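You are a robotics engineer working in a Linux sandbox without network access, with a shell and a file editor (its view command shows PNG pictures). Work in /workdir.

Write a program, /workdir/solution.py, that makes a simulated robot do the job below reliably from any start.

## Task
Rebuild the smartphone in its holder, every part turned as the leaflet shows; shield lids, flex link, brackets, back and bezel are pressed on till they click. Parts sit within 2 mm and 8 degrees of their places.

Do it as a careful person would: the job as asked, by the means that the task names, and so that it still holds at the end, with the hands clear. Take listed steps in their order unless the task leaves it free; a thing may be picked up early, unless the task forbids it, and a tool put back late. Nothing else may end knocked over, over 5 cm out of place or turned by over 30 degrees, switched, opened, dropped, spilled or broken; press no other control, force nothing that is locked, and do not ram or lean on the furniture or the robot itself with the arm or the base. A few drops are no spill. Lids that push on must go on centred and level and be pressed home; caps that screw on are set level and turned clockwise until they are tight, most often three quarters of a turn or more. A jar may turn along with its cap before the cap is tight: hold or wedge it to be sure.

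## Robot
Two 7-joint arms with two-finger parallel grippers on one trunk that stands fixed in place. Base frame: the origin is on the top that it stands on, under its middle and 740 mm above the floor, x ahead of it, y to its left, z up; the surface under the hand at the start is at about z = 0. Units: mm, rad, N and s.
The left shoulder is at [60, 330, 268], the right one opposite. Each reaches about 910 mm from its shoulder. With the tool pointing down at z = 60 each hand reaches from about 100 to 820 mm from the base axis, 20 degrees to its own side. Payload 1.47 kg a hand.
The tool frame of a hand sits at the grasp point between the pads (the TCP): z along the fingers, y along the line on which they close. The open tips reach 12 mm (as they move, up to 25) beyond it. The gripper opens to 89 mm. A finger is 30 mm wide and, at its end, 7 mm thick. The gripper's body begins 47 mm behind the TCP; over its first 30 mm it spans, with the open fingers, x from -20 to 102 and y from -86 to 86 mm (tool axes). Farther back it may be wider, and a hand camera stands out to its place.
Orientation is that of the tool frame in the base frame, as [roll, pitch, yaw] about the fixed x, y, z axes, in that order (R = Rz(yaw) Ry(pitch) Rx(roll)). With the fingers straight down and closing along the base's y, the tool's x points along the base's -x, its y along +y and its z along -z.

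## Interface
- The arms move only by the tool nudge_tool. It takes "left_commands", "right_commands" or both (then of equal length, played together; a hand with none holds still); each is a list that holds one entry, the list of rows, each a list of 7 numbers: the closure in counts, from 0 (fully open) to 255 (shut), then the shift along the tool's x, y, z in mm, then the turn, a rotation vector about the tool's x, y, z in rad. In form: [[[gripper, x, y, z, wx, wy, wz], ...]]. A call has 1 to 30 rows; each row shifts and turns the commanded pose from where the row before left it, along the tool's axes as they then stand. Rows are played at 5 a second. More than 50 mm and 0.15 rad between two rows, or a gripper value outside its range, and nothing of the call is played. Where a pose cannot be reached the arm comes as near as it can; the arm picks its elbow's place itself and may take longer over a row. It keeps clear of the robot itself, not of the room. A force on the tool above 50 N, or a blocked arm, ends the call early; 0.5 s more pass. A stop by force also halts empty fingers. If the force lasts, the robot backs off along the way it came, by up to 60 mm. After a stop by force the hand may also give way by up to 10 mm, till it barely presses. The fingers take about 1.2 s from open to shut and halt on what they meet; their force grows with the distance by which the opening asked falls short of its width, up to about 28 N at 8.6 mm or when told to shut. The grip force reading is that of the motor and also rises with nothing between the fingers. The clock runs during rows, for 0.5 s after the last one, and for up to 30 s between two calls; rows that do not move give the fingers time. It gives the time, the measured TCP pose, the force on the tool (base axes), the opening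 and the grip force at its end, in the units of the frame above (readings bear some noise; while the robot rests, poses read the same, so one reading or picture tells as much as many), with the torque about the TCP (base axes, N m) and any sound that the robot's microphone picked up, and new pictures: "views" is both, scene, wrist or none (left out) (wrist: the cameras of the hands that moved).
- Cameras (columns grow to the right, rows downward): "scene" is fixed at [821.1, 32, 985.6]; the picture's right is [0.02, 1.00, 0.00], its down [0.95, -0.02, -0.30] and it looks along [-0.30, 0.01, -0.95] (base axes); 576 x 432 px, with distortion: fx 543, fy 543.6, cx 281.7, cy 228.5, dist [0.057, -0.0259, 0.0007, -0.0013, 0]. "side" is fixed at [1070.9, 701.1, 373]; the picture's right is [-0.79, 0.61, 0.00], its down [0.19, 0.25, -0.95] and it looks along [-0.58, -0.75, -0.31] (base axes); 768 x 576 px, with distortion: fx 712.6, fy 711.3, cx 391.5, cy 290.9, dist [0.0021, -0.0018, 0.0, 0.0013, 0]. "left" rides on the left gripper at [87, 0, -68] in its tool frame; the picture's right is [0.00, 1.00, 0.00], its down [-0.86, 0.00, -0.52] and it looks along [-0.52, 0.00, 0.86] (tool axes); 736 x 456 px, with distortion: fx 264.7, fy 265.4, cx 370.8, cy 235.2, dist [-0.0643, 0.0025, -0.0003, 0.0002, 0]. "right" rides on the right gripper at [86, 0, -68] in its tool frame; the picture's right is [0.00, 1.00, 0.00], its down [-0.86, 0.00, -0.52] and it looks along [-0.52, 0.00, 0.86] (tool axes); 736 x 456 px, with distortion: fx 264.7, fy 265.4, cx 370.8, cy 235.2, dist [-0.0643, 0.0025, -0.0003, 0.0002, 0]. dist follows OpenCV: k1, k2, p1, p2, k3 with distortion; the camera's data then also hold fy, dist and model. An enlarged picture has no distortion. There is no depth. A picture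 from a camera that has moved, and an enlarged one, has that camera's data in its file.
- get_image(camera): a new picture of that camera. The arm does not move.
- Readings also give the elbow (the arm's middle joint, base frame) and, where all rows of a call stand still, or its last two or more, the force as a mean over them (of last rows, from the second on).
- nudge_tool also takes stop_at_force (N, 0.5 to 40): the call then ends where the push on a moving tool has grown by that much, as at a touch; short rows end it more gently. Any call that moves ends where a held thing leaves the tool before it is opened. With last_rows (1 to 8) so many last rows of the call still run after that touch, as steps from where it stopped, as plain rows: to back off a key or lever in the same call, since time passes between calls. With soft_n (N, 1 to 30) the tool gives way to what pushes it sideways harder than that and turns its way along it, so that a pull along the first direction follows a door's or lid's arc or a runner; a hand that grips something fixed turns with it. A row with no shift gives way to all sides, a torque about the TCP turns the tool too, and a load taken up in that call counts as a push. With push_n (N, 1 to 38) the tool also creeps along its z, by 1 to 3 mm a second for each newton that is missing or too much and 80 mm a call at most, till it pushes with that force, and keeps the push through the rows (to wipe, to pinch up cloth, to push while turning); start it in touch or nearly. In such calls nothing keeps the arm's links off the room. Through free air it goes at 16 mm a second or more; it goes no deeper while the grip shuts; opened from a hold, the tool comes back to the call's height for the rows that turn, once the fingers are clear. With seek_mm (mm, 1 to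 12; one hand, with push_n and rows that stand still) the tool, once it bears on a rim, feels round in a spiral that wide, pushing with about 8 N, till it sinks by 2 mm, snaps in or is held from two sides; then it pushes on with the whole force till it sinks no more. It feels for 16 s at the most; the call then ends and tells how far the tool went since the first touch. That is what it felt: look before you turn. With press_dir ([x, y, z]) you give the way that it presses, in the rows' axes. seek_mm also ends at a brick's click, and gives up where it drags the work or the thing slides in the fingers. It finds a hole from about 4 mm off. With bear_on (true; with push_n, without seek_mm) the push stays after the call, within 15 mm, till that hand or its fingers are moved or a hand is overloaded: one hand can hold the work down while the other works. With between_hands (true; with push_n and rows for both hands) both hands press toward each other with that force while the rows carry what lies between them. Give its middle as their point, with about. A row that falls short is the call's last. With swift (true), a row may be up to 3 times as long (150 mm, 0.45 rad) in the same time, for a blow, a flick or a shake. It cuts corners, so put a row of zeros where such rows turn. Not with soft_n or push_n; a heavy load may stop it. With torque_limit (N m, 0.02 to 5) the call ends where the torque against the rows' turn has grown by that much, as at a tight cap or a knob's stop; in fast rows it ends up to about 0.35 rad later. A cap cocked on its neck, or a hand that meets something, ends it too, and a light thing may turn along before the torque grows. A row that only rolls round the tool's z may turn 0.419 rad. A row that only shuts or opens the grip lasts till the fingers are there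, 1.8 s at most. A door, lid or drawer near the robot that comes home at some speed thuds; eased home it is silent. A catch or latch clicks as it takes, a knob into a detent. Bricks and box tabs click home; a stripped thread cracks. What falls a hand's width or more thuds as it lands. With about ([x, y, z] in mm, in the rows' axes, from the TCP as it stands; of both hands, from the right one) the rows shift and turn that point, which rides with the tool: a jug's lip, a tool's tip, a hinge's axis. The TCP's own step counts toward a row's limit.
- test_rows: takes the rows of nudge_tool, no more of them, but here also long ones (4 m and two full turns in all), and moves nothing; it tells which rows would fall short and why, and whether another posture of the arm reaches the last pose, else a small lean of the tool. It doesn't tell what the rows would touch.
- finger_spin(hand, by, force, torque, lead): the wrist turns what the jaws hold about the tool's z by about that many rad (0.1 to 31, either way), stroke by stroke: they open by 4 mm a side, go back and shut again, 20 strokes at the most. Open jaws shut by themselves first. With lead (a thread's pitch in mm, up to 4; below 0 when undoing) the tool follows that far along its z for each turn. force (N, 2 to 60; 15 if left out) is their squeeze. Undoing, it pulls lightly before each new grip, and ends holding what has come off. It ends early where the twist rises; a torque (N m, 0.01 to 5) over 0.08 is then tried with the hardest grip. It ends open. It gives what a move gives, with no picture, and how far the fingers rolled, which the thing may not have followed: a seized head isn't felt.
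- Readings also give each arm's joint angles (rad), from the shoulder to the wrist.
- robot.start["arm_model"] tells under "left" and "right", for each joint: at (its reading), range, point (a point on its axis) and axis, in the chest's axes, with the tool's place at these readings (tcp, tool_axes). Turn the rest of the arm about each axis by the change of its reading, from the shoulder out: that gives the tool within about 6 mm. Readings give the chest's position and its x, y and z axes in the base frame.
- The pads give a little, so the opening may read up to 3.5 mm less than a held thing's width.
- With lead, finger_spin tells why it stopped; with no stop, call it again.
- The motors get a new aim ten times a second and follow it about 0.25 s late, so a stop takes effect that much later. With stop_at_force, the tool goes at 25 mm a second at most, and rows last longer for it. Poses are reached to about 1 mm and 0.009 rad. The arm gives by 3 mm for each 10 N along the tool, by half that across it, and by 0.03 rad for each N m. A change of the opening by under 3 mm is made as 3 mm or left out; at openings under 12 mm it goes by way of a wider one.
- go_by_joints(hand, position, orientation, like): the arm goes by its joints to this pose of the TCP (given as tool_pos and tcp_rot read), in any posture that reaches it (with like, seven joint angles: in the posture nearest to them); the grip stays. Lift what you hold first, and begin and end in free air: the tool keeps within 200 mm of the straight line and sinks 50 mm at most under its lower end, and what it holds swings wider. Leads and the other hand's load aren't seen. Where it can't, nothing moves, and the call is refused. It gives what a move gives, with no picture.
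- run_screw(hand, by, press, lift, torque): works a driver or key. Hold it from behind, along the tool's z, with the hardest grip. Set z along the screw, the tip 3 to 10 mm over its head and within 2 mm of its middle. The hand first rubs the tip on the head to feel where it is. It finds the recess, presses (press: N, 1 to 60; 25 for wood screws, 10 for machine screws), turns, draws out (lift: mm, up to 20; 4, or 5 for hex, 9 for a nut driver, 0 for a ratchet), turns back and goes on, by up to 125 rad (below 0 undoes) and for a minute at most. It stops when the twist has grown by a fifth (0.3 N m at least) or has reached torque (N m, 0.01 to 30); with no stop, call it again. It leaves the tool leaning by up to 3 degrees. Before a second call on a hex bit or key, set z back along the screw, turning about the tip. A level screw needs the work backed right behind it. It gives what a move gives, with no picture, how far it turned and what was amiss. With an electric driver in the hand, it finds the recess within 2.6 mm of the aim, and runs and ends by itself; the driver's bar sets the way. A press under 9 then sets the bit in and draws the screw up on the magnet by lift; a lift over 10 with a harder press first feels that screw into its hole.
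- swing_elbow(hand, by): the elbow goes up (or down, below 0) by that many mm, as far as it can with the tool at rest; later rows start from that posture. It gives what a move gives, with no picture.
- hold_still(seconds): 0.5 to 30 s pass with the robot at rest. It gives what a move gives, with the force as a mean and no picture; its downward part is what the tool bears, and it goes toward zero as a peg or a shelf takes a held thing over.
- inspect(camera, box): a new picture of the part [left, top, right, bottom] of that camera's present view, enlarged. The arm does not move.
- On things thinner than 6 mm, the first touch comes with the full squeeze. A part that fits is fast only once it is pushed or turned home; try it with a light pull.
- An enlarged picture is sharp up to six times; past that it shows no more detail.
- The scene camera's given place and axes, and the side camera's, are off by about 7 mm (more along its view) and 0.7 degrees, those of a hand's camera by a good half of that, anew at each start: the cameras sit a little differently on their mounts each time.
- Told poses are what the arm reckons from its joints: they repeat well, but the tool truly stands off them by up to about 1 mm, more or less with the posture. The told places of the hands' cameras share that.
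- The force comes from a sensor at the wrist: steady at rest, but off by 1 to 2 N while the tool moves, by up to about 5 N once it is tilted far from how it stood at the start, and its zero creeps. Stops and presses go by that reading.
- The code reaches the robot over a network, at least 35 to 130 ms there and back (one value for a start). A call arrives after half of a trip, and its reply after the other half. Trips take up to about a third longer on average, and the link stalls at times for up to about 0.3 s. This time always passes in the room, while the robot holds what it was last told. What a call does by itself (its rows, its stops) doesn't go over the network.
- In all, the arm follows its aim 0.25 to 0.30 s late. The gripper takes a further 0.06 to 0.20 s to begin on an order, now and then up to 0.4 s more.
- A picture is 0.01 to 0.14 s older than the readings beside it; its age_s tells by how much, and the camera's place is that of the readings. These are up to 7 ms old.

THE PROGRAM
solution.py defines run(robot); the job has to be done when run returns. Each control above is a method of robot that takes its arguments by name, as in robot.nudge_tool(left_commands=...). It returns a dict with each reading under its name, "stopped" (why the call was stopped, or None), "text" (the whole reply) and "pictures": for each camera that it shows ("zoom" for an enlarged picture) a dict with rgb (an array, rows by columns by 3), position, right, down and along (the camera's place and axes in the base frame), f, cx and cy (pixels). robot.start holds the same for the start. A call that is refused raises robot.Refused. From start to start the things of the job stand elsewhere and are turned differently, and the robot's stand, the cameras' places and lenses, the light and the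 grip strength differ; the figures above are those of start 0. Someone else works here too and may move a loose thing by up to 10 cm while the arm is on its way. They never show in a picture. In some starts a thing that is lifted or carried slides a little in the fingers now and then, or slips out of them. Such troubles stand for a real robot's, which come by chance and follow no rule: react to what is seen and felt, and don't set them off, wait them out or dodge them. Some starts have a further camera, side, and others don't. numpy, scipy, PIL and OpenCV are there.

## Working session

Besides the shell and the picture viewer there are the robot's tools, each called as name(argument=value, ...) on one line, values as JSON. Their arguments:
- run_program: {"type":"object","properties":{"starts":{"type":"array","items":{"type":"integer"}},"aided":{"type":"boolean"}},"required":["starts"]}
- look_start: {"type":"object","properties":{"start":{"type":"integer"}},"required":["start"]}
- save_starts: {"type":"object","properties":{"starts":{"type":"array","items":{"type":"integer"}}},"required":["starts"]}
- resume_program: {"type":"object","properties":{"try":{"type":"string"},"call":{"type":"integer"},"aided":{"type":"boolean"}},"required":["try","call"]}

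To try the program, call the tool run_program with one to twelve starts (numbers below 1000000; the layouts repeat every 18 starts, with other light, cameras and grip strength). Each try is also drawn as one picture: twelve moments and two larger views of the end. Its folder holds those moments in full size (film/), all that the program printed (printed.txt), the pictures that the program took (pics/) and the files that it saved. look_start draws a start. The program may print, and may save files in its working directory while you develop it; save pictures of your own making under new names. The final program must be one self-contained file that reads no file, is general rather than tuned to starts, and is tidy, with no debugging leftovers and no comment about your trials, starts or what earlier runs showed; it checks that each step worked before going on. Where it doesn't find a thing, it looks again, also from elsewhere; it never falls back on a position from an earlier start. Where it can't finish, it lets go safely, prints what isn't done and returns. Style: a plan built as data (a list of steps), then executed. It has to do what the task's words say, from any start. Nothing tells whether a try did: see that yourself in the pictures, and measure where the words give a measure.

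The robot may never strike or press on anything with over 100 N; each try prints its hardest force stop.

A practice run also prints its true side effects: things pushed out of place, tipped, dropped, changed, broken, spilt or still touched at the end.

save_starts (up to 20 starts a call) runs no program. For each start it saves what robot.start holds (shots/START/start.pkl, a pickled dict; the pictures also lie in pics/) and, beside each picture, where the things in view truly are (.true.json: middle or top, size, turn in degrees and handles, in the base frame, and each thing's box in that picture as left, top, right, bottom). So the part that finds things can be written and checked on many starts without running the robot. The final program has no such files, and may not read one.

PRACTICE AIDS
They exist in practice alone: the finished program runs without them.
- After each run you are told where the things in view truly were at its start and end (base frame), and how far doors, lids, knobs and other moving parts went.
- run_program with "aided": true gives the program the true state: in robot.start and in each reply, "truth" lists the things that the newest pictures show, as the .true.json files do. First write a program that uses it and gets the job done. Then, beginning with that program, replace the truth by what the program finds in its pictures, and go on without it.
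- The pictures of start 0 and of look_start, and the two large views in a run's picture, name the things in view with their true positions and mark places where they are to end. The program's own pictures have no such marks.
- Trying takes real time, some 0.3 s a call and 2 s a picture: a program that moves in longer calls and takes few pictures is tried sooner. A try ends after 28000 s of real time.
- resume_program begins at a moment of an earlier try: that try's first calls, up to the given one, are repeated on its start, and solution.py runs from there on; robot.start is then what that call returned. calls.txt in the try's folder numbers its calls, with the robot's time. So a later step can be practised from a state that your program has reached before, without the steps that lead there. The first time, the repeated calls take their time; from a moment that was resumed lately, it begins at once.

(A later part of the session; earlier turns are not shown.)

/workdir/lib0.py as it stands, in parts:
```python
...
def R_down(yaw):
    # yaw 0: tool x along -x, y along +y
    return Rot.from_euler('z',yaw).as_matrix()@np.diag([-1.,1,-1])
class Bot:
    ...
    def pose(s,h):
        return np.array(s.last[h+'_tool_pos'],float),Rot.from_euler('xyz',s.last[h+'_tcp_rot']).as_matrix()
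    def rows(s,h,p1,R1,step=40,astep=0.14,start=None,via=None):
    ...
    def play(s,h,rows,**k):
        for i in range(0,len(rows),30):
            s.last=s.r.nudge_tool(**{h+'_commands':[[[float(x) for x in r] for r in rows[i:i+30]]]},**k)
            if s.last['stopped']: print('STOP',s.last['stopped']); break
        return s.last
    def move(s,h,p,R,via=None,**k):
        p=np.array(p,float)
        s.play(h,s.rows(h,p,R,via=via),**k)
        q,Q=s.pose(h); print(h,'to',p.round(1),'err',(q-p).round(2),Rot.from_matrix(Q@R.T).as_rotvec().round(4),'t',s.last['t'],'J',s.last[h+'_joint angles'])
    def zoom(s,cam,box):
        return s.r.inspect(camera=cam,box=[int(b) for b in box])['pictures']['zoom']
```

run_program(starts=[0], aided=true)

```text
start 0: the program ran to its end; ended at 11 s after 4 calls; force stops 0; side effects: none; picture: runs/004_start0/film.png
truly, at the start (base frame, mm): clamped phone frame middle [576.0, 9.0, 18.0], turned 94.0 degrees; main camera middle [452.0, 124.0, 7.0], turned -127.0 degrees; wide camera middle [397.0, 40.0, 7.0], turned 41.0 degrees; front camera middle [495.0, -181.0, 7.0], turned -97.0 degrees; earpiece middle [403.0, 88.0, 7.0], turned 114.0 degrees; ringer module middle [663.0, 93.0, 7.0], turned -157.0 degrees; headphone jack middle [626.0, 398.0, 7.0], turned -155.0 degrees; vibration unit middle [598.0, 278.0, 7.0], turned 146.0 degrees; antenna module middle [422.0, -35.0, 7.0], turned -162.0 degrees; fingerprint sensor middle [584.0, -274.0, 7.0], turned -153.0 degrees; green main board middle [530.0, -120.0, 15.0], turned 90.0 degrees; blue charging board middle [546.0, 190.0, 16.0], turned 90.0 degrees; smartphone battery middle [565.0, -220.0, 16.0], turned 90.0 degrees; large shield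 lid middle [610.0, -80.0, 15.0], turned 90.0 degrees; small shield lid middle [610.0, -140.0, 15.0], turned 90.0 degrees; main flex link middle [480.0, 260.0, 14.0], turned 90.0 degrees
truly, at the end (base frame, mm): clamped phone frame middle [576.0, 9.0, 18.0], turned 94.0 degrees; main camera middle [452.0, 124.0, 7.0], turned -127.0 degrees; wide camera middle [397.0, 40.0, 7.0], turned 41.0 degrees; front camera middle [495.0, -181.0, 7.0], turned -97.0 degrees; earpiece middle [403.0, 88.0, 7.0], turned 114.0 degrees; ringer module middle [663.0, 93.0, 7.0], turned -157.0 degrees; headphone jack middle [626.0, 398.0, 7.0], turned -155.0 degrees; vibration unit middle [598.0, 278.0, 7.0], turned 146.0 degrees; antenna module middle [422.0, -35.0, 7.0], turned -162.0 degrees; fingerprint sensor middle [584.0, -274.0, 7.0], turned -153.0 degrees; green main board middle [530.0, -120.0, 15.0], turned 90.0 degrees; blue charging board middle [546.0, 190.0, 16.0], turned 90.0 degrees; smartphone battery middle [565.0, -220.0, 16.0], turned 90.0 degrees; large shield lid middle [610.0, -80.0, 15.0], turned 90.0 degrees; small shield lid middle [610.0, -140.0, 15.0], turned 90.0 degrees; main flex link middle [480.0, 260.0, 14.0], turned 90.0 degrees
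right to [ 450. -330.  300.] err [-0.1  1.4 -0.4] [-0.0006  0.     -0.0006] t 2.5 J [1.246, -0.632, -0.956, 2.114, -0.508, 1.443, -2.679]
left to [480. 200. 300.] err [0.3 0.1 0.1] [ 0.0004 -0.     -0.0004] t 3.9 J [0.665, -0.141, -0.34, 1.979, -0.049, 1.299, -2.801]
left to [480. 200. 300.] err [-0.1 -0.3 -0.4] [-0.0016  0.002   0.007 ] t 9.1 J [0.428, -0.134, -0.119, 1.979, -0.014, 1.297, 0.319]
left to [450.  40. 260.] err [-0.9 -0.1  1. ] [ 0.0024 -0.004  -0.005 ] t 10.8 J [0.531, 0.323, 0.012, 1.515, 0.194, 1.649, 0.518]
t: 10.8
left_tool_pos: [449.1, 39.9, 261.0]
left_tcp_rot: [-3.139, 0.396, -0.004]
left_force: [0.1, 0.0, -0.2]
left_wrist_torque: [-0.01, 0.02, 0.0]
left_width: 88.8
left_grip_force: 0.0
left_joint angles: [0.531, 0.323, 0.012, 1.515, 0.194, 1.649, 0.518]
left_elbow: [183.1, 257.2, 529.1]
right_tool_pos: [449.9, -328.7, 299.5]
right_tcp_rot: [-3.141, 0.0, 3.141]
right_force: [0.0, 0.0, 0.1]
right_wrist_torque: [0.0, -0.01, -0.02]
right_width: 88.8
right_grip_force: 0.1
right_joint angles: [1.246, -0.632, -0.956, 2.114, -0.508, 1.443, -2.679]
right_elbow: [53.0, -484.1, 521.9]
left joints allow a turn about the tool's z of: [3.665, -2.618]
chest position: [-0.0, 0.0, 267.9]
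chest axes: [[1.0, -0.0001, 0.0], [0.0001, 1.0, 0.0], [0.0, 0.0, 1.0]]
```

View /workdir/runs/004_start0/pics/004_left.png

```text
The path /workdir/runs/004_start0/pics/004_left.png does not exist. Please provide a valid path.
```

```bash
cd /workdir; ls runs/004_start0/pics
```

```text
000_left.json
000_left.png
000_right.json
000_right.png
000_scene.json
000_scene.png
000_side.json
000_side.png
005_left.json
005_left.png
005_scene.json
005_scene.png
```

View /workdir/runs/004_start0/pics/005_left.png

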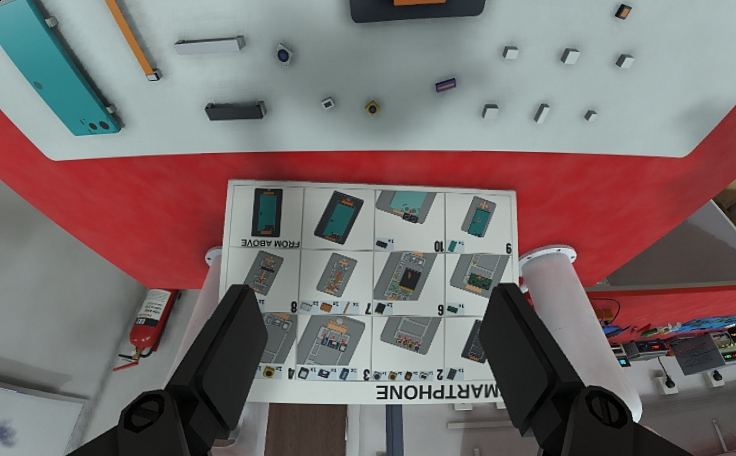

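```bash
cd /workdir; cat >> lib0.py <<'E'
def project(p,P):
    P=np.atleast_2d(P)-np.array(p['position'])
    x=P@p['right']/(P@p['along']); y=P@p['down']/(P@p['along'])
    if 'dist' in p:
        k1,k2,p1,p2,k3=p['dist']; r=x*x+y*y; g=1+k1*r+k2*r*r+k3*r**3
        x,y=x*g+2*p1*x*y+p2*(r+2*x*x), y*g+p1*(r+2*y*y)+2*p2*x*y
    return np.c_[p['cx']+p['f']*x,p['cy']+p.get('fy',p['f'])*y]
def ray(p,uv):
    uv=np.atleast_2d(uv).astype(float)
    K=np.array([[p['f'],0,p['cx']],[0,p.get('fy',p['f']),p['cy']],[0,0,1]])
    n=cv2.undistortPointsIter(uv[:,None],K,np.array(p.get('dist',[0]*5),float),None,None,(3,50,1e-9))[:,0]
    return n[:,:1]*np.array(p['right'])+n[:,1:]*np.array(p['down'])+np.array(p['along'])
def unproject(p,uv,z):
    d=ray(p,uv); o=np.array(p['position'])
    return o+d*((z-o[2])/d[:,2:3])
def load(path):
    import json
    p=json.load(open(path+'.json')); p['rgb']=cv2.imread(path+'.png')[...,::-1].copy()
    for k in('position','right','down','along'): p[k]=np.array(p[k])
    return p
def triang(obs):
    A=np.zeros((3,3));b=np.zeros(3)
    for p,uv in obs:
        d=ray(p,uv)[0];d/=np.linalg.norm(d);M=np.eye(3)-np.outer(d,d);A+=M;b+=M@p['position']
    return np.linalg.solve(A,b)
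E
python3 -c "
from lib0 import *
l=load('runs/004_start0/pics/005_left'); s=load('shots/0/pics/000_side')
print(unproject(l,[[228,180],[516,191]],0))
print(unproject(s,[[444,278],[652,361]],0))
print(triang([(l,[213,403]),(s,[748,147])]))
print(triang([(l,[522,405]),(s,[516,124])]))
"
```

```text
[[ 294.34112354  253.1699941     0.        ]
 [ 271.37677487 -181.59383282    0.        ]]
[[ 260.06558412 -199.8246211     0.        ]
 [ 289.55271636  235.92073843    0.        ]]
[156.98297236 251.28956976 269.83895244]
[ 132.11612676 -167.83214362  268.68819675]
```

```bash
cd /workdir; cat lib0.py > solution.py; cat >> solution.py <<'E'
def run(robot):
    b=Bot(robot)
    b.move('right',[450,-330,300],R_down(0))
    b.move('left',[480,200,300],R_down(0))
    b.move('left',[480,200,300],R_down(np.pi),via=-1)
    BL=np.array([271,-181,0.]);BR=np.array([294,253,0.]);TL=np.array([132,-168,269.]);TR=np.array([157,251,270.])
    out={}
    R=R_down(np.pi)@Rot.from_euler('y',-0.55).as_matrix()
    for j in range(3):
        for i in range(4):
            u=(i+.5)/4; v=0.02+(j+.5)/3*0.85
            P=(BL*(1-u)+BR*u)*(1-v)+(TL*(1-u)+TR*u)*v
            cam=P+np.array([190,0,130])
            b.move('left',cam-R@np.array([87,0,-68]),R,views='wrist')
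            p=b.last['pictures']['left']; c=project(p,P)[0]
            z=b.zoom('left',[c[0]-105,c[1]-65,c[0]+105,c[1]+65])
            cv2.imwrite(f'panel_{(2-j)*4+i+1}.png',z['rgb'][::-1,::-1,::-1])
E
```

```text
(no output)
```

run_program(starts=[0], aided=true)

```text
start 0: the program ran to its end; ended at 33 s after 27 calls; force stops 0; side effects: none; picture: runs/005_start0/film.png
truly, at the start (base frame, mm): clamped phone frame middle [576.0, 9.0, 18.0], turned 94.0 degrees; main camera middle [452.0, 124.0, 7.0], turned -127.0 degrees; wide camera middle [397.0, 40.0, 7.0], turned 41.0 degrees; front camera middle [495.0, -181.0, 7.0], turned -97.0 degrees; earpiece middle [403.0, 88.0, 7.0], turned 114.0 degrees; ringer module middle [663.0, 93.0, 7.0], turned -157.0 degrees; headphone jack middle [626.0, 398.0, 7.0], turned -155.0 degrees; vibration unit middle [598.0, 278.0, 7.0], turned 146.0 degrees; antenna module middle [422.0, -35.0, 7.0], turned -162.0 degrees; fingerprint sensor middle [584.0, -274.0, 7.0], turned -153.0 degrees; green main board middle [530.0, -120.0, 15.0], turned 90.0 degrees; blue charging board middle [546.0, 190.0, 16.0], turned 90.0 degrees; smartphone battery middle [565.0, -220.0, 16.0], turned 90.0 degrees; large shield lid middle [610.0, -80.0, 15.0], turned 90.0 degrees; small shield lid middle [610.0, -140.0, 15.0], turned 90.0 degrees; main flex link middle [480.0, 260.0, 14.0], turned 90.0 degrees
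truly, at the end (base frame, mm): clamped phone frame middle [576.0, 9.0, 18.0], turned 94.0 degrees; main camera middle [452.0, 124.0, 7.0], turned -127.0 degrees; wide camera middle [397.0, 40.0, 7.0], turned 41.0 degrees; front camera middle [495.0, -181.0, 7.0], turned -97.0 degrees; earpiece middle [403.0, 88.0, 7.0], turned 114.0 degrees; ringer module middle [663.0, 93.0, 7.0], turned -157.0 degrees; headphone jack middle [626.0, 398.0, 7.0], turned -155.0 degrees; vibration unit middle [598.0, 278.0, 7.0], turned 146.0 degrees; antenna module middle [422.0, -35.0, 7.0], turned -162.0 degrees; fingerprint sensor middle [584.0, -274.0, 7.0], turned -153.0 degrees; green main board middle [530.0, -120.0, 15.0], turned 90.0 degrees; blue charging board middle [546.0, 190.0, 16.0], turned 90.0 degrees; smartphone battery middle [565.0, -220.0, 16.0], turned 90.0 degrees; large shield lid middle [610.0, -80.0, 15.0], turned 90.0 degrees; small shield lid middle [610.0, -140.0, 15.0], turned 90.0 degrees; main flex link middle [480.0, 260.0, 14.0], turned 90.0 degrees
right to [ 450. -330.  300.] err [-0.1  1.4 -0.4] [-0.0006  0.     -0.0006] t 2.5 J [1.246, -0.632, -0.956, 2.114, -0.508, 1.443, -2.679]
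left to [480. 200. 300.] err [0.3 0.1 0.1] [ 0.0004 -0.     -0.0004] t 3.9 J [0.665, -0.141, -0.34, 1.979, -0.049, 1.299, -2.801]
left to [480. 200. 300.] err [-0.1 -0.3 -0.4] [-0.0016  0.002   0.007 ] t 9.1 J [0.428, -0.134, -0.119, 1.979, -0.014, 1.297, 0.319]
left to [ 331.7 -125.   161. ] err [-1.53  0.65 -0.21] [ 0.0014 -0.004  -0.0048] t 11.8 J [0.754, 0.541, 0.134, 1.522, 0.342, 1.456, 0.773]
left to [337.6 -17.1 161.1] err [-0.46  1.06  0.25] [-0.0048  0.001  -0.0021] t 13.2 J [0.632, 0.304, 0.089, 1.862, 0.333, 1.414, 0.592]
left to [343.4  90.8 161.1] err [-0.29 -0.14  0.01] [0.0048 0.002  0.0041] t 14.8 J [0.52, 0.131, 0.014, 2.086, 0.271, 1.419, 0.431]
left to [349.2 198.7 161.1] err [ 0.88 -0.23 -0.13] [-0.0014  0.     -0.0022] t 16.1 J [0.396, 0.012, -0.087, 2.224, 0.162, 1.436, 0.239]
left to [ 292.4 -121.8  237.3] err [0.88 0.4  0.44] [0.0014 0.     0.0032] t 19.5 J [0.768, 0.393, 0.157, 1.532, 0.37, 1.571, 0.86]
left to [298.4 -15.  237.4] err [-0.39  0.57 -0.27] [-0.0031 -0.002  -0.0031] t 21.0 J [0.656, 0.131, 0.105, 1.874, 0.356, 1.553, 0.675]
left to [304.4  91.9 237.5] err [-0.16 -2.06  0.61] [-0.0005 -0.      0.0013] t 23.2 J [0.55, -0.063, 0.021, 2.087, 0.288, 1.592, 0.506]
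left to [310.3 198.7 237.6] err [-0.54  1.11  0.2 ] [-0.0031 -0.      0.0019] t 24.7 J [0.429, -0.204, -0.096, 2.225, 0.161, 1.641, 0.309]
left to [ 253.1 -118.6  313.5] err [-0.31 -0.15 -1.41] [0.0031 0.     0.0001] t 28.1 J [0.733, 0.279, 0.253, 1.494, 0.382, 1.689, 0.972]
left to [259.2 -12.9 313.7] err [ 0.38 -1.32 -0.4 ] [0.0031 0.     0.0001] t 30.3 J [0.616, 0.009, 0.187, 1.808, 0.386, 1.717, 0.784]
left to [265.3  92.9 313.9] err [0.47 0.41 0.22] [-0.0005 -0.      0.0023] t 31.7 J [0.513, -0.209, 0.082, 2.025, 0.319, 1.787, 0.585]
left to [271.4 198.7 314.1] err [-0.25  0.44 -0.16] [-0.0048  0.     -0.0041] t 33.1 J [0.476, -0.358, -0.101, 2.149, 0.173, 1.859, 0.391]
```

```bash
cd /workdir; python3 -c "
import cv2,numpy as np
ims=[cv2.imread(f'runs/005_start0/panel_{i}.png')[:,90:650] for i in range(1,13)]
cv2.imwrite('tmp/leaf_a.png',np.vstack([np.hstack(ims[0:3]),np.hstack(ims[3:6])]))
cv2.imwrite('tmp/leaf_b.png',np.vstack([np.hstack(ims[6:9]),np.hstack(ims[9:12])]))
"
```

```text
(no output)
```

View /workdir/tmp/leaf_a.png

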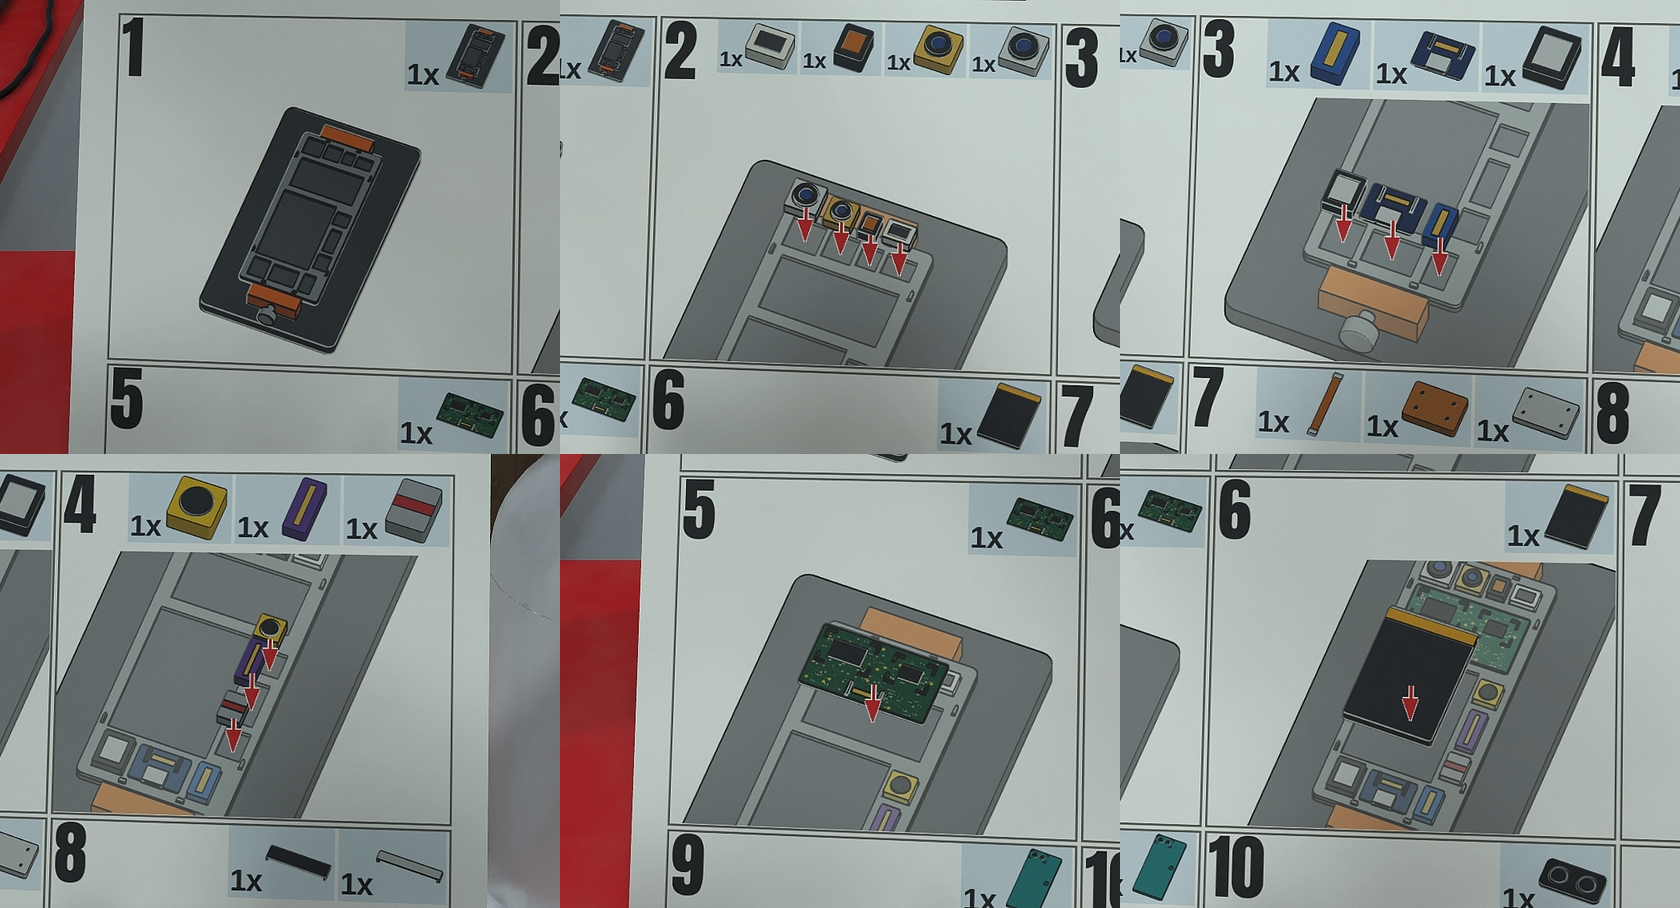

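View /workdir/tmp/leaf_b.png

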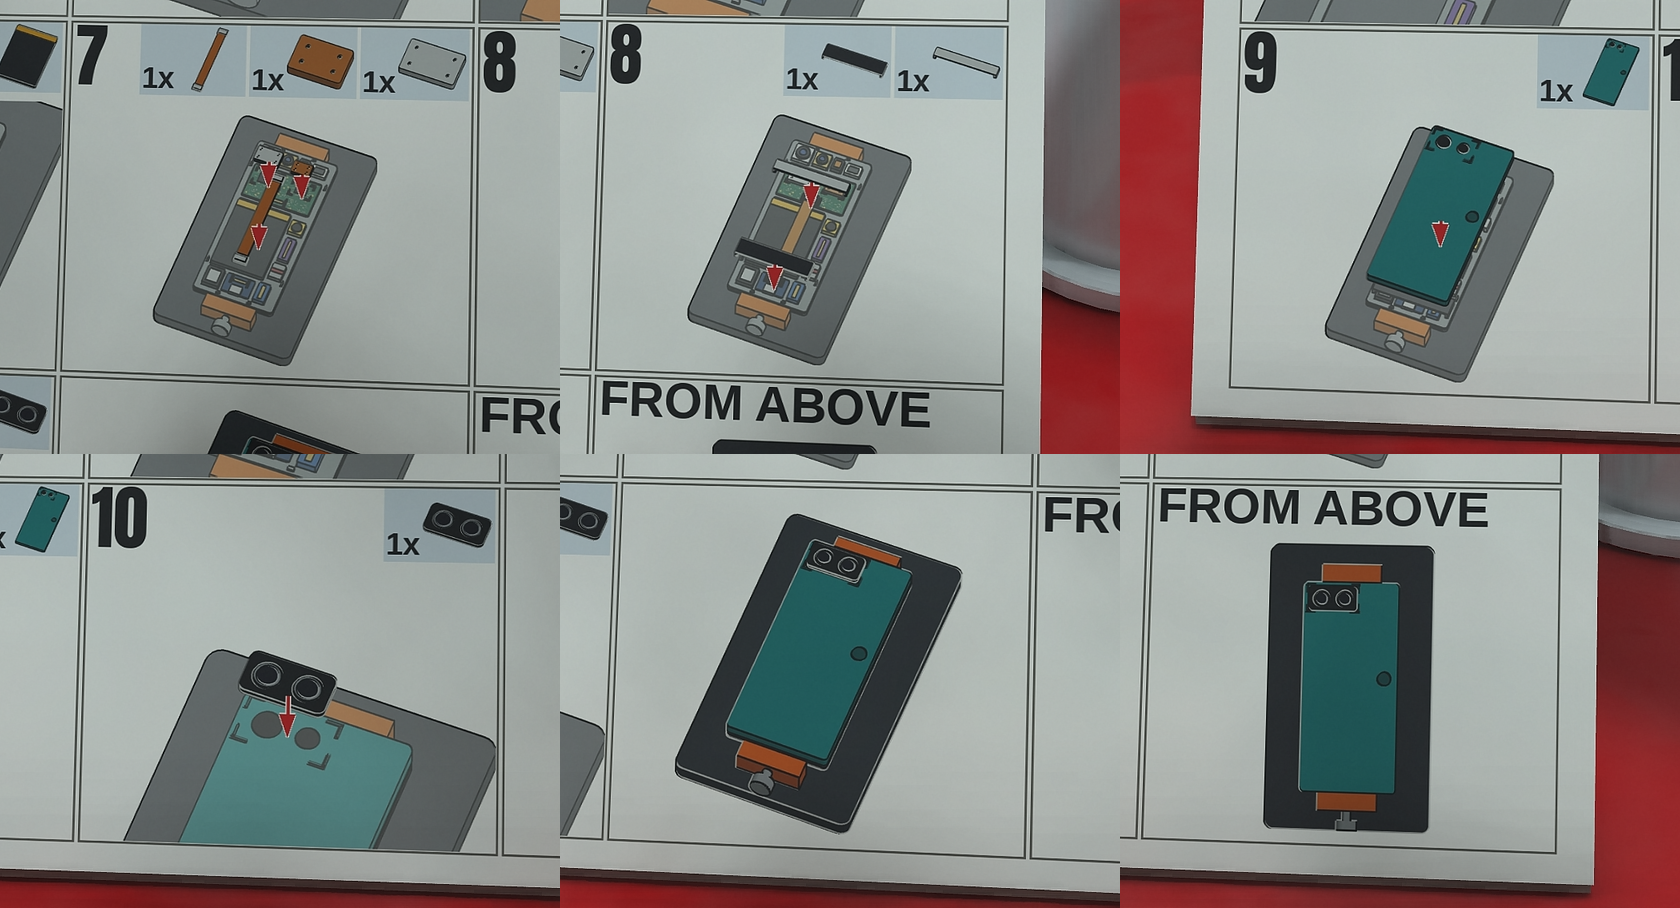

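```bash
cd /workdir
cat >> lib0.py <<'E'
class Bot2(Bot):
    def __init__(s,robot):
        super().__init__(robot); s.yaw={'left':0.,'right':0.}; s.log=[]
    def go(s,h,p,yaw,tilt=0,quiet=True,**k):
        p=np.array(p,float); R=R_down(yaw)@Rot.from_euler('y',tilt).as_matrix()
        d=yaw-s.yaw[h]
        s.play(h,s.rows(h,p,R,via=(-np.sign(d) if abs(d)>2.5 else None))+[[s.grip[h],0,0,0,0,0,0]],**k); s.yaw[h]=yaw
        q,Q=s.pose(h)
        if not quiet or np.linalg.norm(q-p)>3: print(h,'to',p.round(1),'err',(q-p).round(2),Rot.from_matrix(Q@R.T).as_rotvec().round(4),'t',s.last['t'])
    def cam(s,h):
        p,R=s.pose(h); c=dict(s.r.start['pictures'][h]); c.pop('rgb')
        c.update(position=p+R@[87,0,-68],right=R@[0,1,0],down=R@[-.857,0,-.5154],along=R@[-.5154,0,.857]); return c
    def shot(s,h,P,half,tag,camname=None):
        c=project(s.cam(h),P)[0]; hw=half*736/456
        box=[max(0,c[0]-hw),max(0,c[1]-half),min(736,c[0]+hw),min(456,c[1]+half)]
        z=dict(s.zoom(h,box)); z['tag']=tag; z['hand']=h; z['P']=np.array(P,float); z['tool']=s.pose(h); z['width']=s.last[h+'_width']; z['J']=s.last[h+'_joint angles']; z['box']=box
        s.log.append(z); return z
    def save(s,name='log.pkl'):
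        pickle.dump(s.log,open(name,'wb'))
def fwd(yaw): return np.array([np.cos(yaw),np.sin(yaw),0])
E
cat lib0.py > solution.py; cat >> solution.py <<'E'
def run(robot):
    b=Bot2(robot)
    b.go('right',[450,-400,300],0)
    F=np.array([576,9,26.]); a=np.radians(4); up=-fwd(a); rt=np.array([-np.sin(a),np.cos(a),0])
    h='left'
    b.go(h,[520,60,150],0)
    for yaw in (0.07,0.07+np.pi/2,0.07+np.pi,0.07+1.5*np.pi):
        for off,z in ((20,75),(-30,90),(0,160)):
            b.go(h,F*[1,1,0]-fwd(yaw)*off+[0,0,z] + fwd(yaw)*(45 if off>0 else 0),yaw)
            b.shot(h,F,150 if z<100 else 100,'frame')
            if off==20:
                for k in (-55,0,55): b.shot(h,F+up*k,75,'framez')
    b.save()
E
```

```text
(no output)
```

run_program(starts=[0], aided=true)

```text
start 0: the program ran to its end; ended at 28 s after 38 calls; force stops 0; side effects: none; picture: runs/006_start0/film.png
truly, at the start (base frame, mm): clamped phone frame middle [576.0, 9.0, 18.0], turned 94.0 degrees; main camera middle [452.0, 124.0, 7.0], turned -127.0 degrees; wide camera middle [397.0, 40.0, 7.0], turned 41.0 degrees; front camera middle [495.0, -181.0, 7.0], turned -97.0 degrees; earpiece middle [403.0, 88.0, 7.0], turned 114.0 degrees; ringer module middle [663.0, 93.0, 7.0], turned -157.0 degrees; headphone jack middle [626.0, 398.0, 7.0], turned -155.0 degrees; vibration unit middle [598.0, 278.0, 7.0], turned 146.0 degrees; antenna module middle [422.0, -35.0, 7.0], turned -162.0 degrees; fingerprint sensor middle [584.0, -274.0, 7.0], turned -153.0 degrees; green main board middle [530.0, -120.0, 15.0], turned 90.0 degrees; blue charging board middle [546.0, 190.0, 16.0], turned 90.0 degrees; smartphone battery middle [565.0, -220.0, 16.0], turned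 90.0 degrees; large shield lid middle [610.0, -80.0, 15.0], turned 90.0 degrees; small shield lid middle [610.0, -140.0, 15.0], turned 90.0 degrees; main flex link middle [480.0, 260.0, 14.0], turned 90.0 degrees
truly, at the end (base frame, mm): clamped phone frame middle [576.0, 9.0, 18.0], turned 94.0 degrees; main camera middle [452.0, 124.0, 7.0], turned -127.0 degrees; wide camera middle [397.0, 40.0, 7.0], turned 41.0 degrees; front camera middle [495.0, -181.0, 7.0], turned -97.0 degrees; earpiece middle [403.0, 88.0, 7.0], turned 114.0 degrees; ringer module middle [663.0, 93.0, 7.0], turned -157.0 degrees; headphone jack middle [626.0, 398.0, 7.0], turned -155.0 degrees; vibration unit middle [598.0, 278.0, 7.0], turned 146.0 degrees; antenna module middle [422.0, -35.0, 7.0], turned -162.0 degrees; fingerprint sensor middle [584.0, -274.0, 7.0], turned -153.0 degrees; green main board middle [530.0, -120.0, 15.0], turned 90.0 degrees; blue charging board middle [546.0, 190.0, 16.0], turned 90.0 degrees; smartphone battery middle [565.0, -220.0, 16.0], turned 90.0 degrees; large shield lid middle [610.0, -80.0, 15.0], turned 90.0 degrees; small shield lid middle [610.0, -140.0, 15.0], turned 90.0 degrees; main flex link middle [480.0, 260.0, 14.0], turned 90.0 degrees
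```

```bash
cd /workdir; python3 -c "
import pickle,cv2,numpy as np
L=pickle.load(open('runs/006_start0/log.pkl','rb'))
print(len(L),[round(z['f']) for z in L])
cv2.imwrite('tmp/a.png',np.vstack([np.hstack([L[i]['rgb'][...,::-1] for i in r]) for r in ((0,1),(3,8))]))
"
```

```text
24 [366, 778, 788, 740, 363, 577, 366, 756, 785, 757, 362, 577, 366, 739, 785, 778, 362, 577, 367, 757, 788, 756, 363, 577]
```

View /workdir/tmp/a.png

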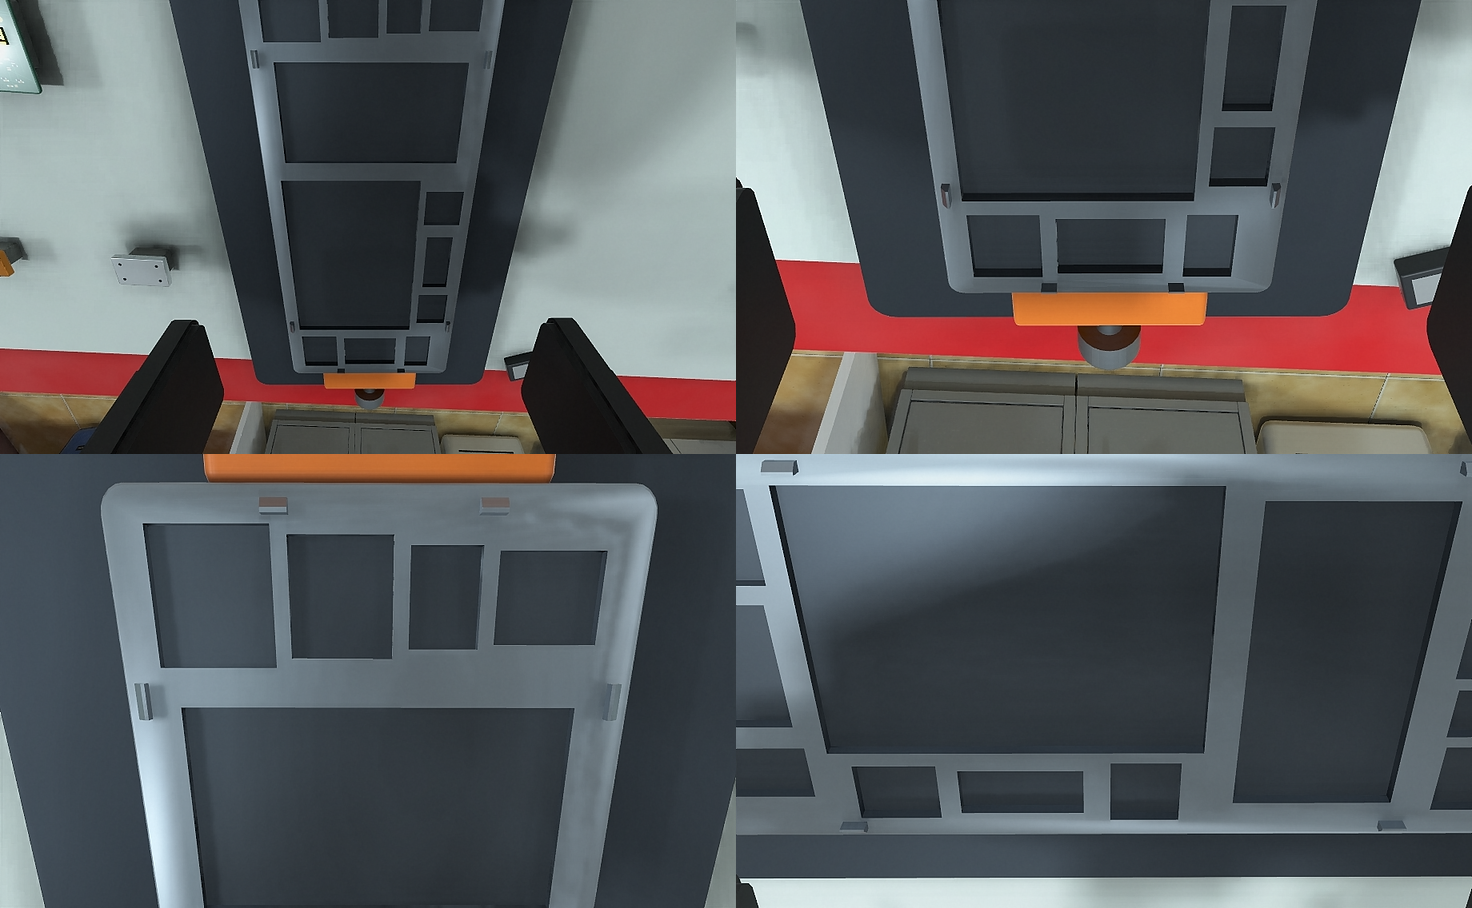

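```bash
cd /workdir; cat > dev.py <<'E'
from lib0 import *
from scipy.optimize import least_squares
from scipy.ndimage import map_coordinates, gaussian_filter
def Rz(a): return Rot.from_euler('z',a).as_matrix()
def camR(p): 
    M=np.c_[p['right'],p['down'],p['along']]; u,_,v=np.linalg.svd(M); return u@v
def corr(p,c):
    # c: translation (3) and rotvec (3) in camera axes, optional df,dcx,dcy
    q=dict(p); R=camR(p); q['position']=np.array(p['position'])+R@c[:3]; R=R@Rot.from_rotvec(c[3:6]).as_matrix()
    q['right'],q['down'],q['along']=R.T
    if len(c)>6: q['f']=p['f']*(1+c[6])
    return q
def ortho(p,T,R,ext,res,z=0):
    u=np.arange(ext[0],ext[1],res)+res/2; v=np.arange(ext[3],ext[2],-res)-res/2
    U,V=np.meshgrid(u,v); P=np.c_[U.ravel(),V.ravel(),np.full(U.size,z)]@R.T+T
    uv=project(p,P).astype(np.float32).reshape(U.shape+(2,))
    return cv2.remap(p['rgb'],uv[...,0],uv[...,1],cv2.INTER_CUBIC)
def grid(im,ext,res,step=10):
    im=im.copy()
    for x in np.arange(np.ceil(ext[0]/step)*step,ext[1],step):
        c=int((x-ext[0])/res); cv2.line(im,(c,0),(c,6),(255,255,0),1); cv2.putText(im,f'{x:.0f}',(c-8,18),0,.35,(255,255,0),1)
    for y in np.arange(np.ceil(ext[2]/step)*step,ext[3],step):
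        c=int((ext[3]-y)/res); cv2.line(im,(0,c),(6,c),(255,255,0),1); cv2.putText(im,f'{y:.0f}',(8,c+4),0,.35,(255,255,0),1)
    return im
def show(name,im): cv2.imwrite('tmp/'+name+'.png',np.ascontiguousarray(im[...,::-1]))
def tile(ims,n):
    h=max(i.shape[0] for i in ims); w=max(i.shape[1] for i in ims)
    ims=[np.pad(i,((0,h-i.shape[0]),(0,w-i.shape[1]),(0,0))) for i in ims]
    ims+= [np.zeros_like(ims[0])]*(-len(ims)%n)
    return np.vstack([np.hstack(ims[i:i+n]) for i in range(0,len(ims),n)])
E
python3 -c "
from dev import *
L=pickle.load(open('runs/006_start0/log.pkl','rb'))
T=np.array([576,9,0.]);R=Rz(np.radians(94)); ext=[-40,40,-80,80]
show('a',tile([grid(ortho(L[i],T,R,ext,.2,26),ext,.2) for i in (5,11,17,23)],4))
"
```

```text
(no output)
```

View /workdir/tmp/a.png

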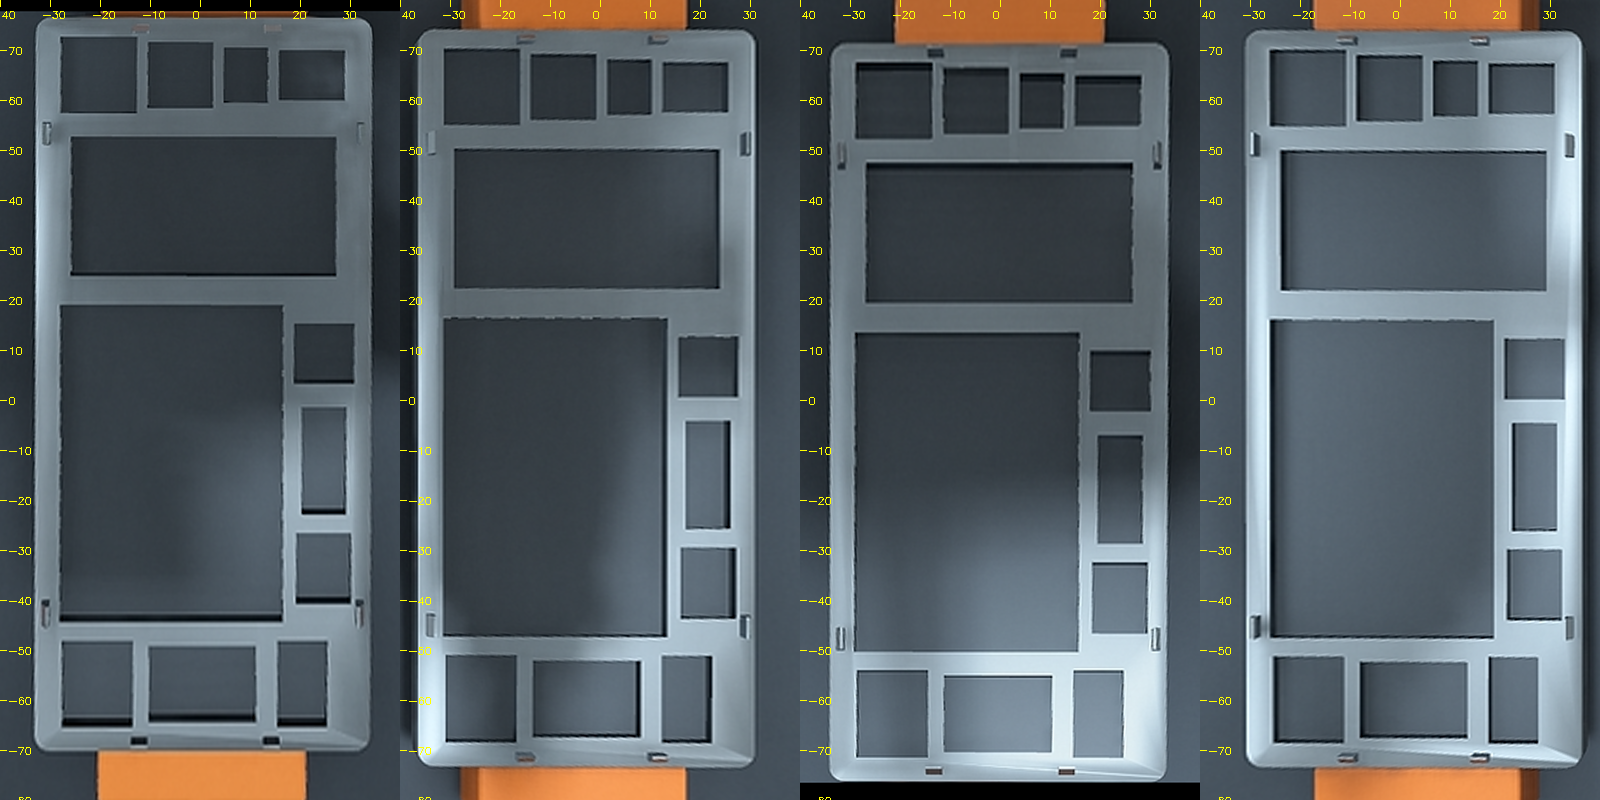

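```bash
cd /workdir; cat >> dev.py <<'E'
def gray(p,s=0.7):
    if '_g' not in p: p['_g']=gaussian_filter(p['rgb'].astype(np.float32).mean(2),s)
    return p['_g']
def search(g,uv,n,rng,sign=0):
    t=np.arange(-rng-1,rng+1.01,.5)
    X=uv[:,None]+n[:,None]*t[None,:,None]
    tn=np.c_[-n[:,1],n[:,0]]
    prof=sum(map_coordinates(g,[X[...,1]+k*tn[:,1:2],X[...,0]+k*tn[:,0:1]],order=1,mode='nearest') for k in(-1.5,0,1.5))/3
    d=prof[:,2:]-prof[:,:-2]; d=np.abs(d) if np.isscalar(sign) and sign==0 else d*np.reshape(sign,(-1,1))
    k=np.argmax(d[:,1:-1],1)+1; i=np.arange(len(k)); a,b,c=d[i,k-1],d[i,k],d[i,k+1]
    off=t[1:-1][k]+.5*np.clip(.5*(a-c)/np.minimum(a-2*b+c,-1e-6),-1,1)
    return off,b
E
cat > fit_frame.py <<'E'
from dev import *
import sys
L=pickle.load(open('runs/006_start0/log.pkl','rb'))
names='main wide front ear board batt finger ant vib ringer charge jack'.split()
PK=np.array([[-28.5,-13.5,55,70],[-11.2,2,56.2,69.2],[4.2,13,57.2,68.2],[15.2,28.2,57.6,67.6],[-26.5,26.5,22.3,50.2],[-28.6,16.2,-47,16.3],[18.4,30.3,.6,12.6],[19.8,28.8,-25.8,-4.2],[18.8,29.8,-43.6,-29.6],[-28.2,-14.2,-68.2,-51.2],[-10.6,10.8,-67.2,-52.2],[15,25,-68,-51.2]])
S=[]
for i,k in enumerate(PK):
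    for e in range(4):
        lo,hi=(k[2],k[3]) if e<2 else (k[0],k[1])
        for t in np.linspace(lo+1.5,hi-1.5,int((hi-lo)/2.5)): S.append((i*4+e,t))
idx=np.array([s[0] for s in S]); tt=np.array([s[1] for s in S]); ax=(idx%4>=2); sg=np.where(idx%2==0,-1.,1)
def pts(pk):
    e=pk.ravel()[idx]; return np.c_[np.where(ax,tt,e),np.where(ax,e,tt),0*e]
N=np.c_[np.where(ax,0,sg),np.where(ax,sg,0),0*sg]
nv=len(L)
def unpack(x): return x[:48],x[48:51],Rot.from_rotvec(x[51:54]).as_matrix()@Rz(np.radians(94)),x[54:61],x[61:].reshape(-1,6)
x=np.r_[PK.ravel(),576,9,26,0,0,0,0,2.6,0,0,0,0,0,np.zeros(6*nv)]
x[55]=0; x[55]=-0; x[54:57]=[0,-2.3,1.4]
def view(x,j):
    pk,T,R,c,pv=unpack(x); return corr(corr(L[j],c),pv[j]),pts(pk)@R.T+T,R
for it,rng in enumerate((2.,1.5,1,.6,.5,.4)):
    obs=[]
    for j,p in enumerate(L):
        q,P,R=view(x,j); uv=project(q,P); tn=project(q,P+np.cross(N,[0,0,1])@R.T*.1)-uv; tn/=np.linalg.norm(tn,axis=1)[:,None]
        n=np.c_[-tn[:,1],tn[:,0]]; dn=project(q,P+N@R.T)-uv; sc=(dn*n).sum(1); n*=np.sign(sc)[:,None]
        off,st=search(gray(p),uv,n,max(2,rng*np.median(abs(sc))),1)
        ok=(uv[:,0]>8)&(uv[:,0]<728)&(uv[:,1]>8)&(uv[:,1]<446)&(st>4)
        obs.append((ok,(uv+n*off[:,None])[ok],n[ok]))
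    def res(x):
        r=[]
        for j in range(nv):
            q,P,_=view(x,j); ok,m,n=obs[j]; r.append(((project(q,P[ok])-m)*n).sum(1))
        pv=x[61:].reshape(-1,6); d=x[:48]-PK.ravel()
        return np.r_[np.concatenate(r),(pv/np.r_[[.3]*3,[.002]*3]).ravel()*.5,d*.1,x[60]*1000]
    s=least_squares(res,x,loss='soft_l1',f_scale=.3,max_nfev=6,x_scale='jac'); x=s.x
    print(it,np.median(abs(s.fun)),x[48:54].round(4),x[54:61].round(4))
for n,k in zip(names,x[:48].reshape(-1,4)): print(n,k.round(2),'c',((k[0]+k[1])/2).round(2),((k[2]+k[3])/2).round(2),'size',(k[1]-k[0]).round(2),(k[3]-k[2]).round(2))
print((x[61:].reshape(-1,6)*[1,1,1,1e3,1e3,1e3]).round(2))
pickle.dump(x,open('tmp/framefit.pkl','wb'))
E
time python3 fit_frame.py
```

```text
0 2.427432250853271 [576.   9.  26.   0.   0.   0.] [ 0.  -2.3  1.4  0.   0.   0.   0. ]
1 1.9206398397777389 [576.   9.  26.   0.   0.   0.] [ 0.  -2.3  1.4  0.   0.   0.   0. ]
2 1.566958319852327 [576.   9.  26.   0.   0.   0.] [ 0.  -2.3  1.4  0.   0.   0.   0. ]
3 1.348918637822074 [576.   9.  26.   0.   0.   0.] [ 0.  -2.3  1.4  0.   0.   0.   0. ]
4 1.2660826158863692 [576.   9.  26.   0.   0.   0.] [ 0.  -2.3  1.4  0.   0.   0.   0. ]
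5 1.2216515344163155 [576.   9.  26.   0.   0.   0.] [ 0.  -2.3  1.4  0.   0.   0.   0. ]
main [-28.5 -13.5  55.   70. ] c -21.0 62.5 size 15.0 15.0
wide [-11.2   2.   56.2  69.2] c -4.6 62.7 size 13.2 13.0
front [ 4.2 13.  57.2 68.2] c 8.6 62.7 size 8.8 11.0
ear [15.2 28.2 57.6 67.6] c 21.7 62.6 size 13.0 10.0
board [-26.5  26.5  22.3  50.2] c 0.0 36.25 size 53.0 27.9
batt [-28.6  16.2 -47.   16.3] c -6.2 -15.35 size 44.8 63.3
finger [18.4 30.3  0.6 12.6] c 24.35 6.6 size 11.9 12.0
ant [ 19.8  28.8 -25.8  -4.2] c 24.3 -15.0 size 9.0 21.6
vib [ 18.8  29.8 -43.6 -29.6] c 24.3 -36.6 size 11.0 14.0
ringer [-28.2 -14.2 -68.2 -51.2] c -21.2 -59.7 size 14.0 17.0
charge [-10.6  10.8 -67.2 -52.2] c 0.1 -59.7 size 21.4 15.0
jack [ 15.   25.  -68.  -51.2] c 20.0 -59.6 size 10.0 16.8
[[0. 0. 0. 0. 0. 0.]
 [0. 0. 0. 0. 0. 0.]
 [0. 0. 0. 0. 0. 0.]
 [0. 0. 0. 0. 0. 0.]
 [0. 0. 0. 0. 0. 0.]
 [0. 0. 0. 0. 0. 0.]
 [0. 0. 0. 0. 0. 0.]
 [0. 0. 0. 0. 0. 0.]
 [0. 0. 0. 0. 0. 0.]
 [0. 0. 0. 0. 0. 0.]
 [0. 0. 0. 0. 0. 0.]
 [0. 0. 0. 0. 0. 0.]
 [0. 0. 0. 0. 0. 0.]
 [0. 0. 0. 0. 0. 0.]
 [0. 0. 0. 0. 0. 0.]
 [0. 0. 0. 0. 0. 0.]
 [0. 0. 0. 0. 0. 0.]
 [0. 0. 0. 0. 0. 0.]
 [0. 0. 0. 0. 0. 0.]
 [0. 0. 0. 0. 0. 0.]
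 [0. 0. 0. 0. 0. 0.]
 [0. 0. 0. 0. 0. 0.]
 [0. 0. 0. 0. 0. 0.]
 [0. 0. 0. 0. 0. 0.]]
real	0m4.988s
user	0m5.901s
sys	0m0.165s
```

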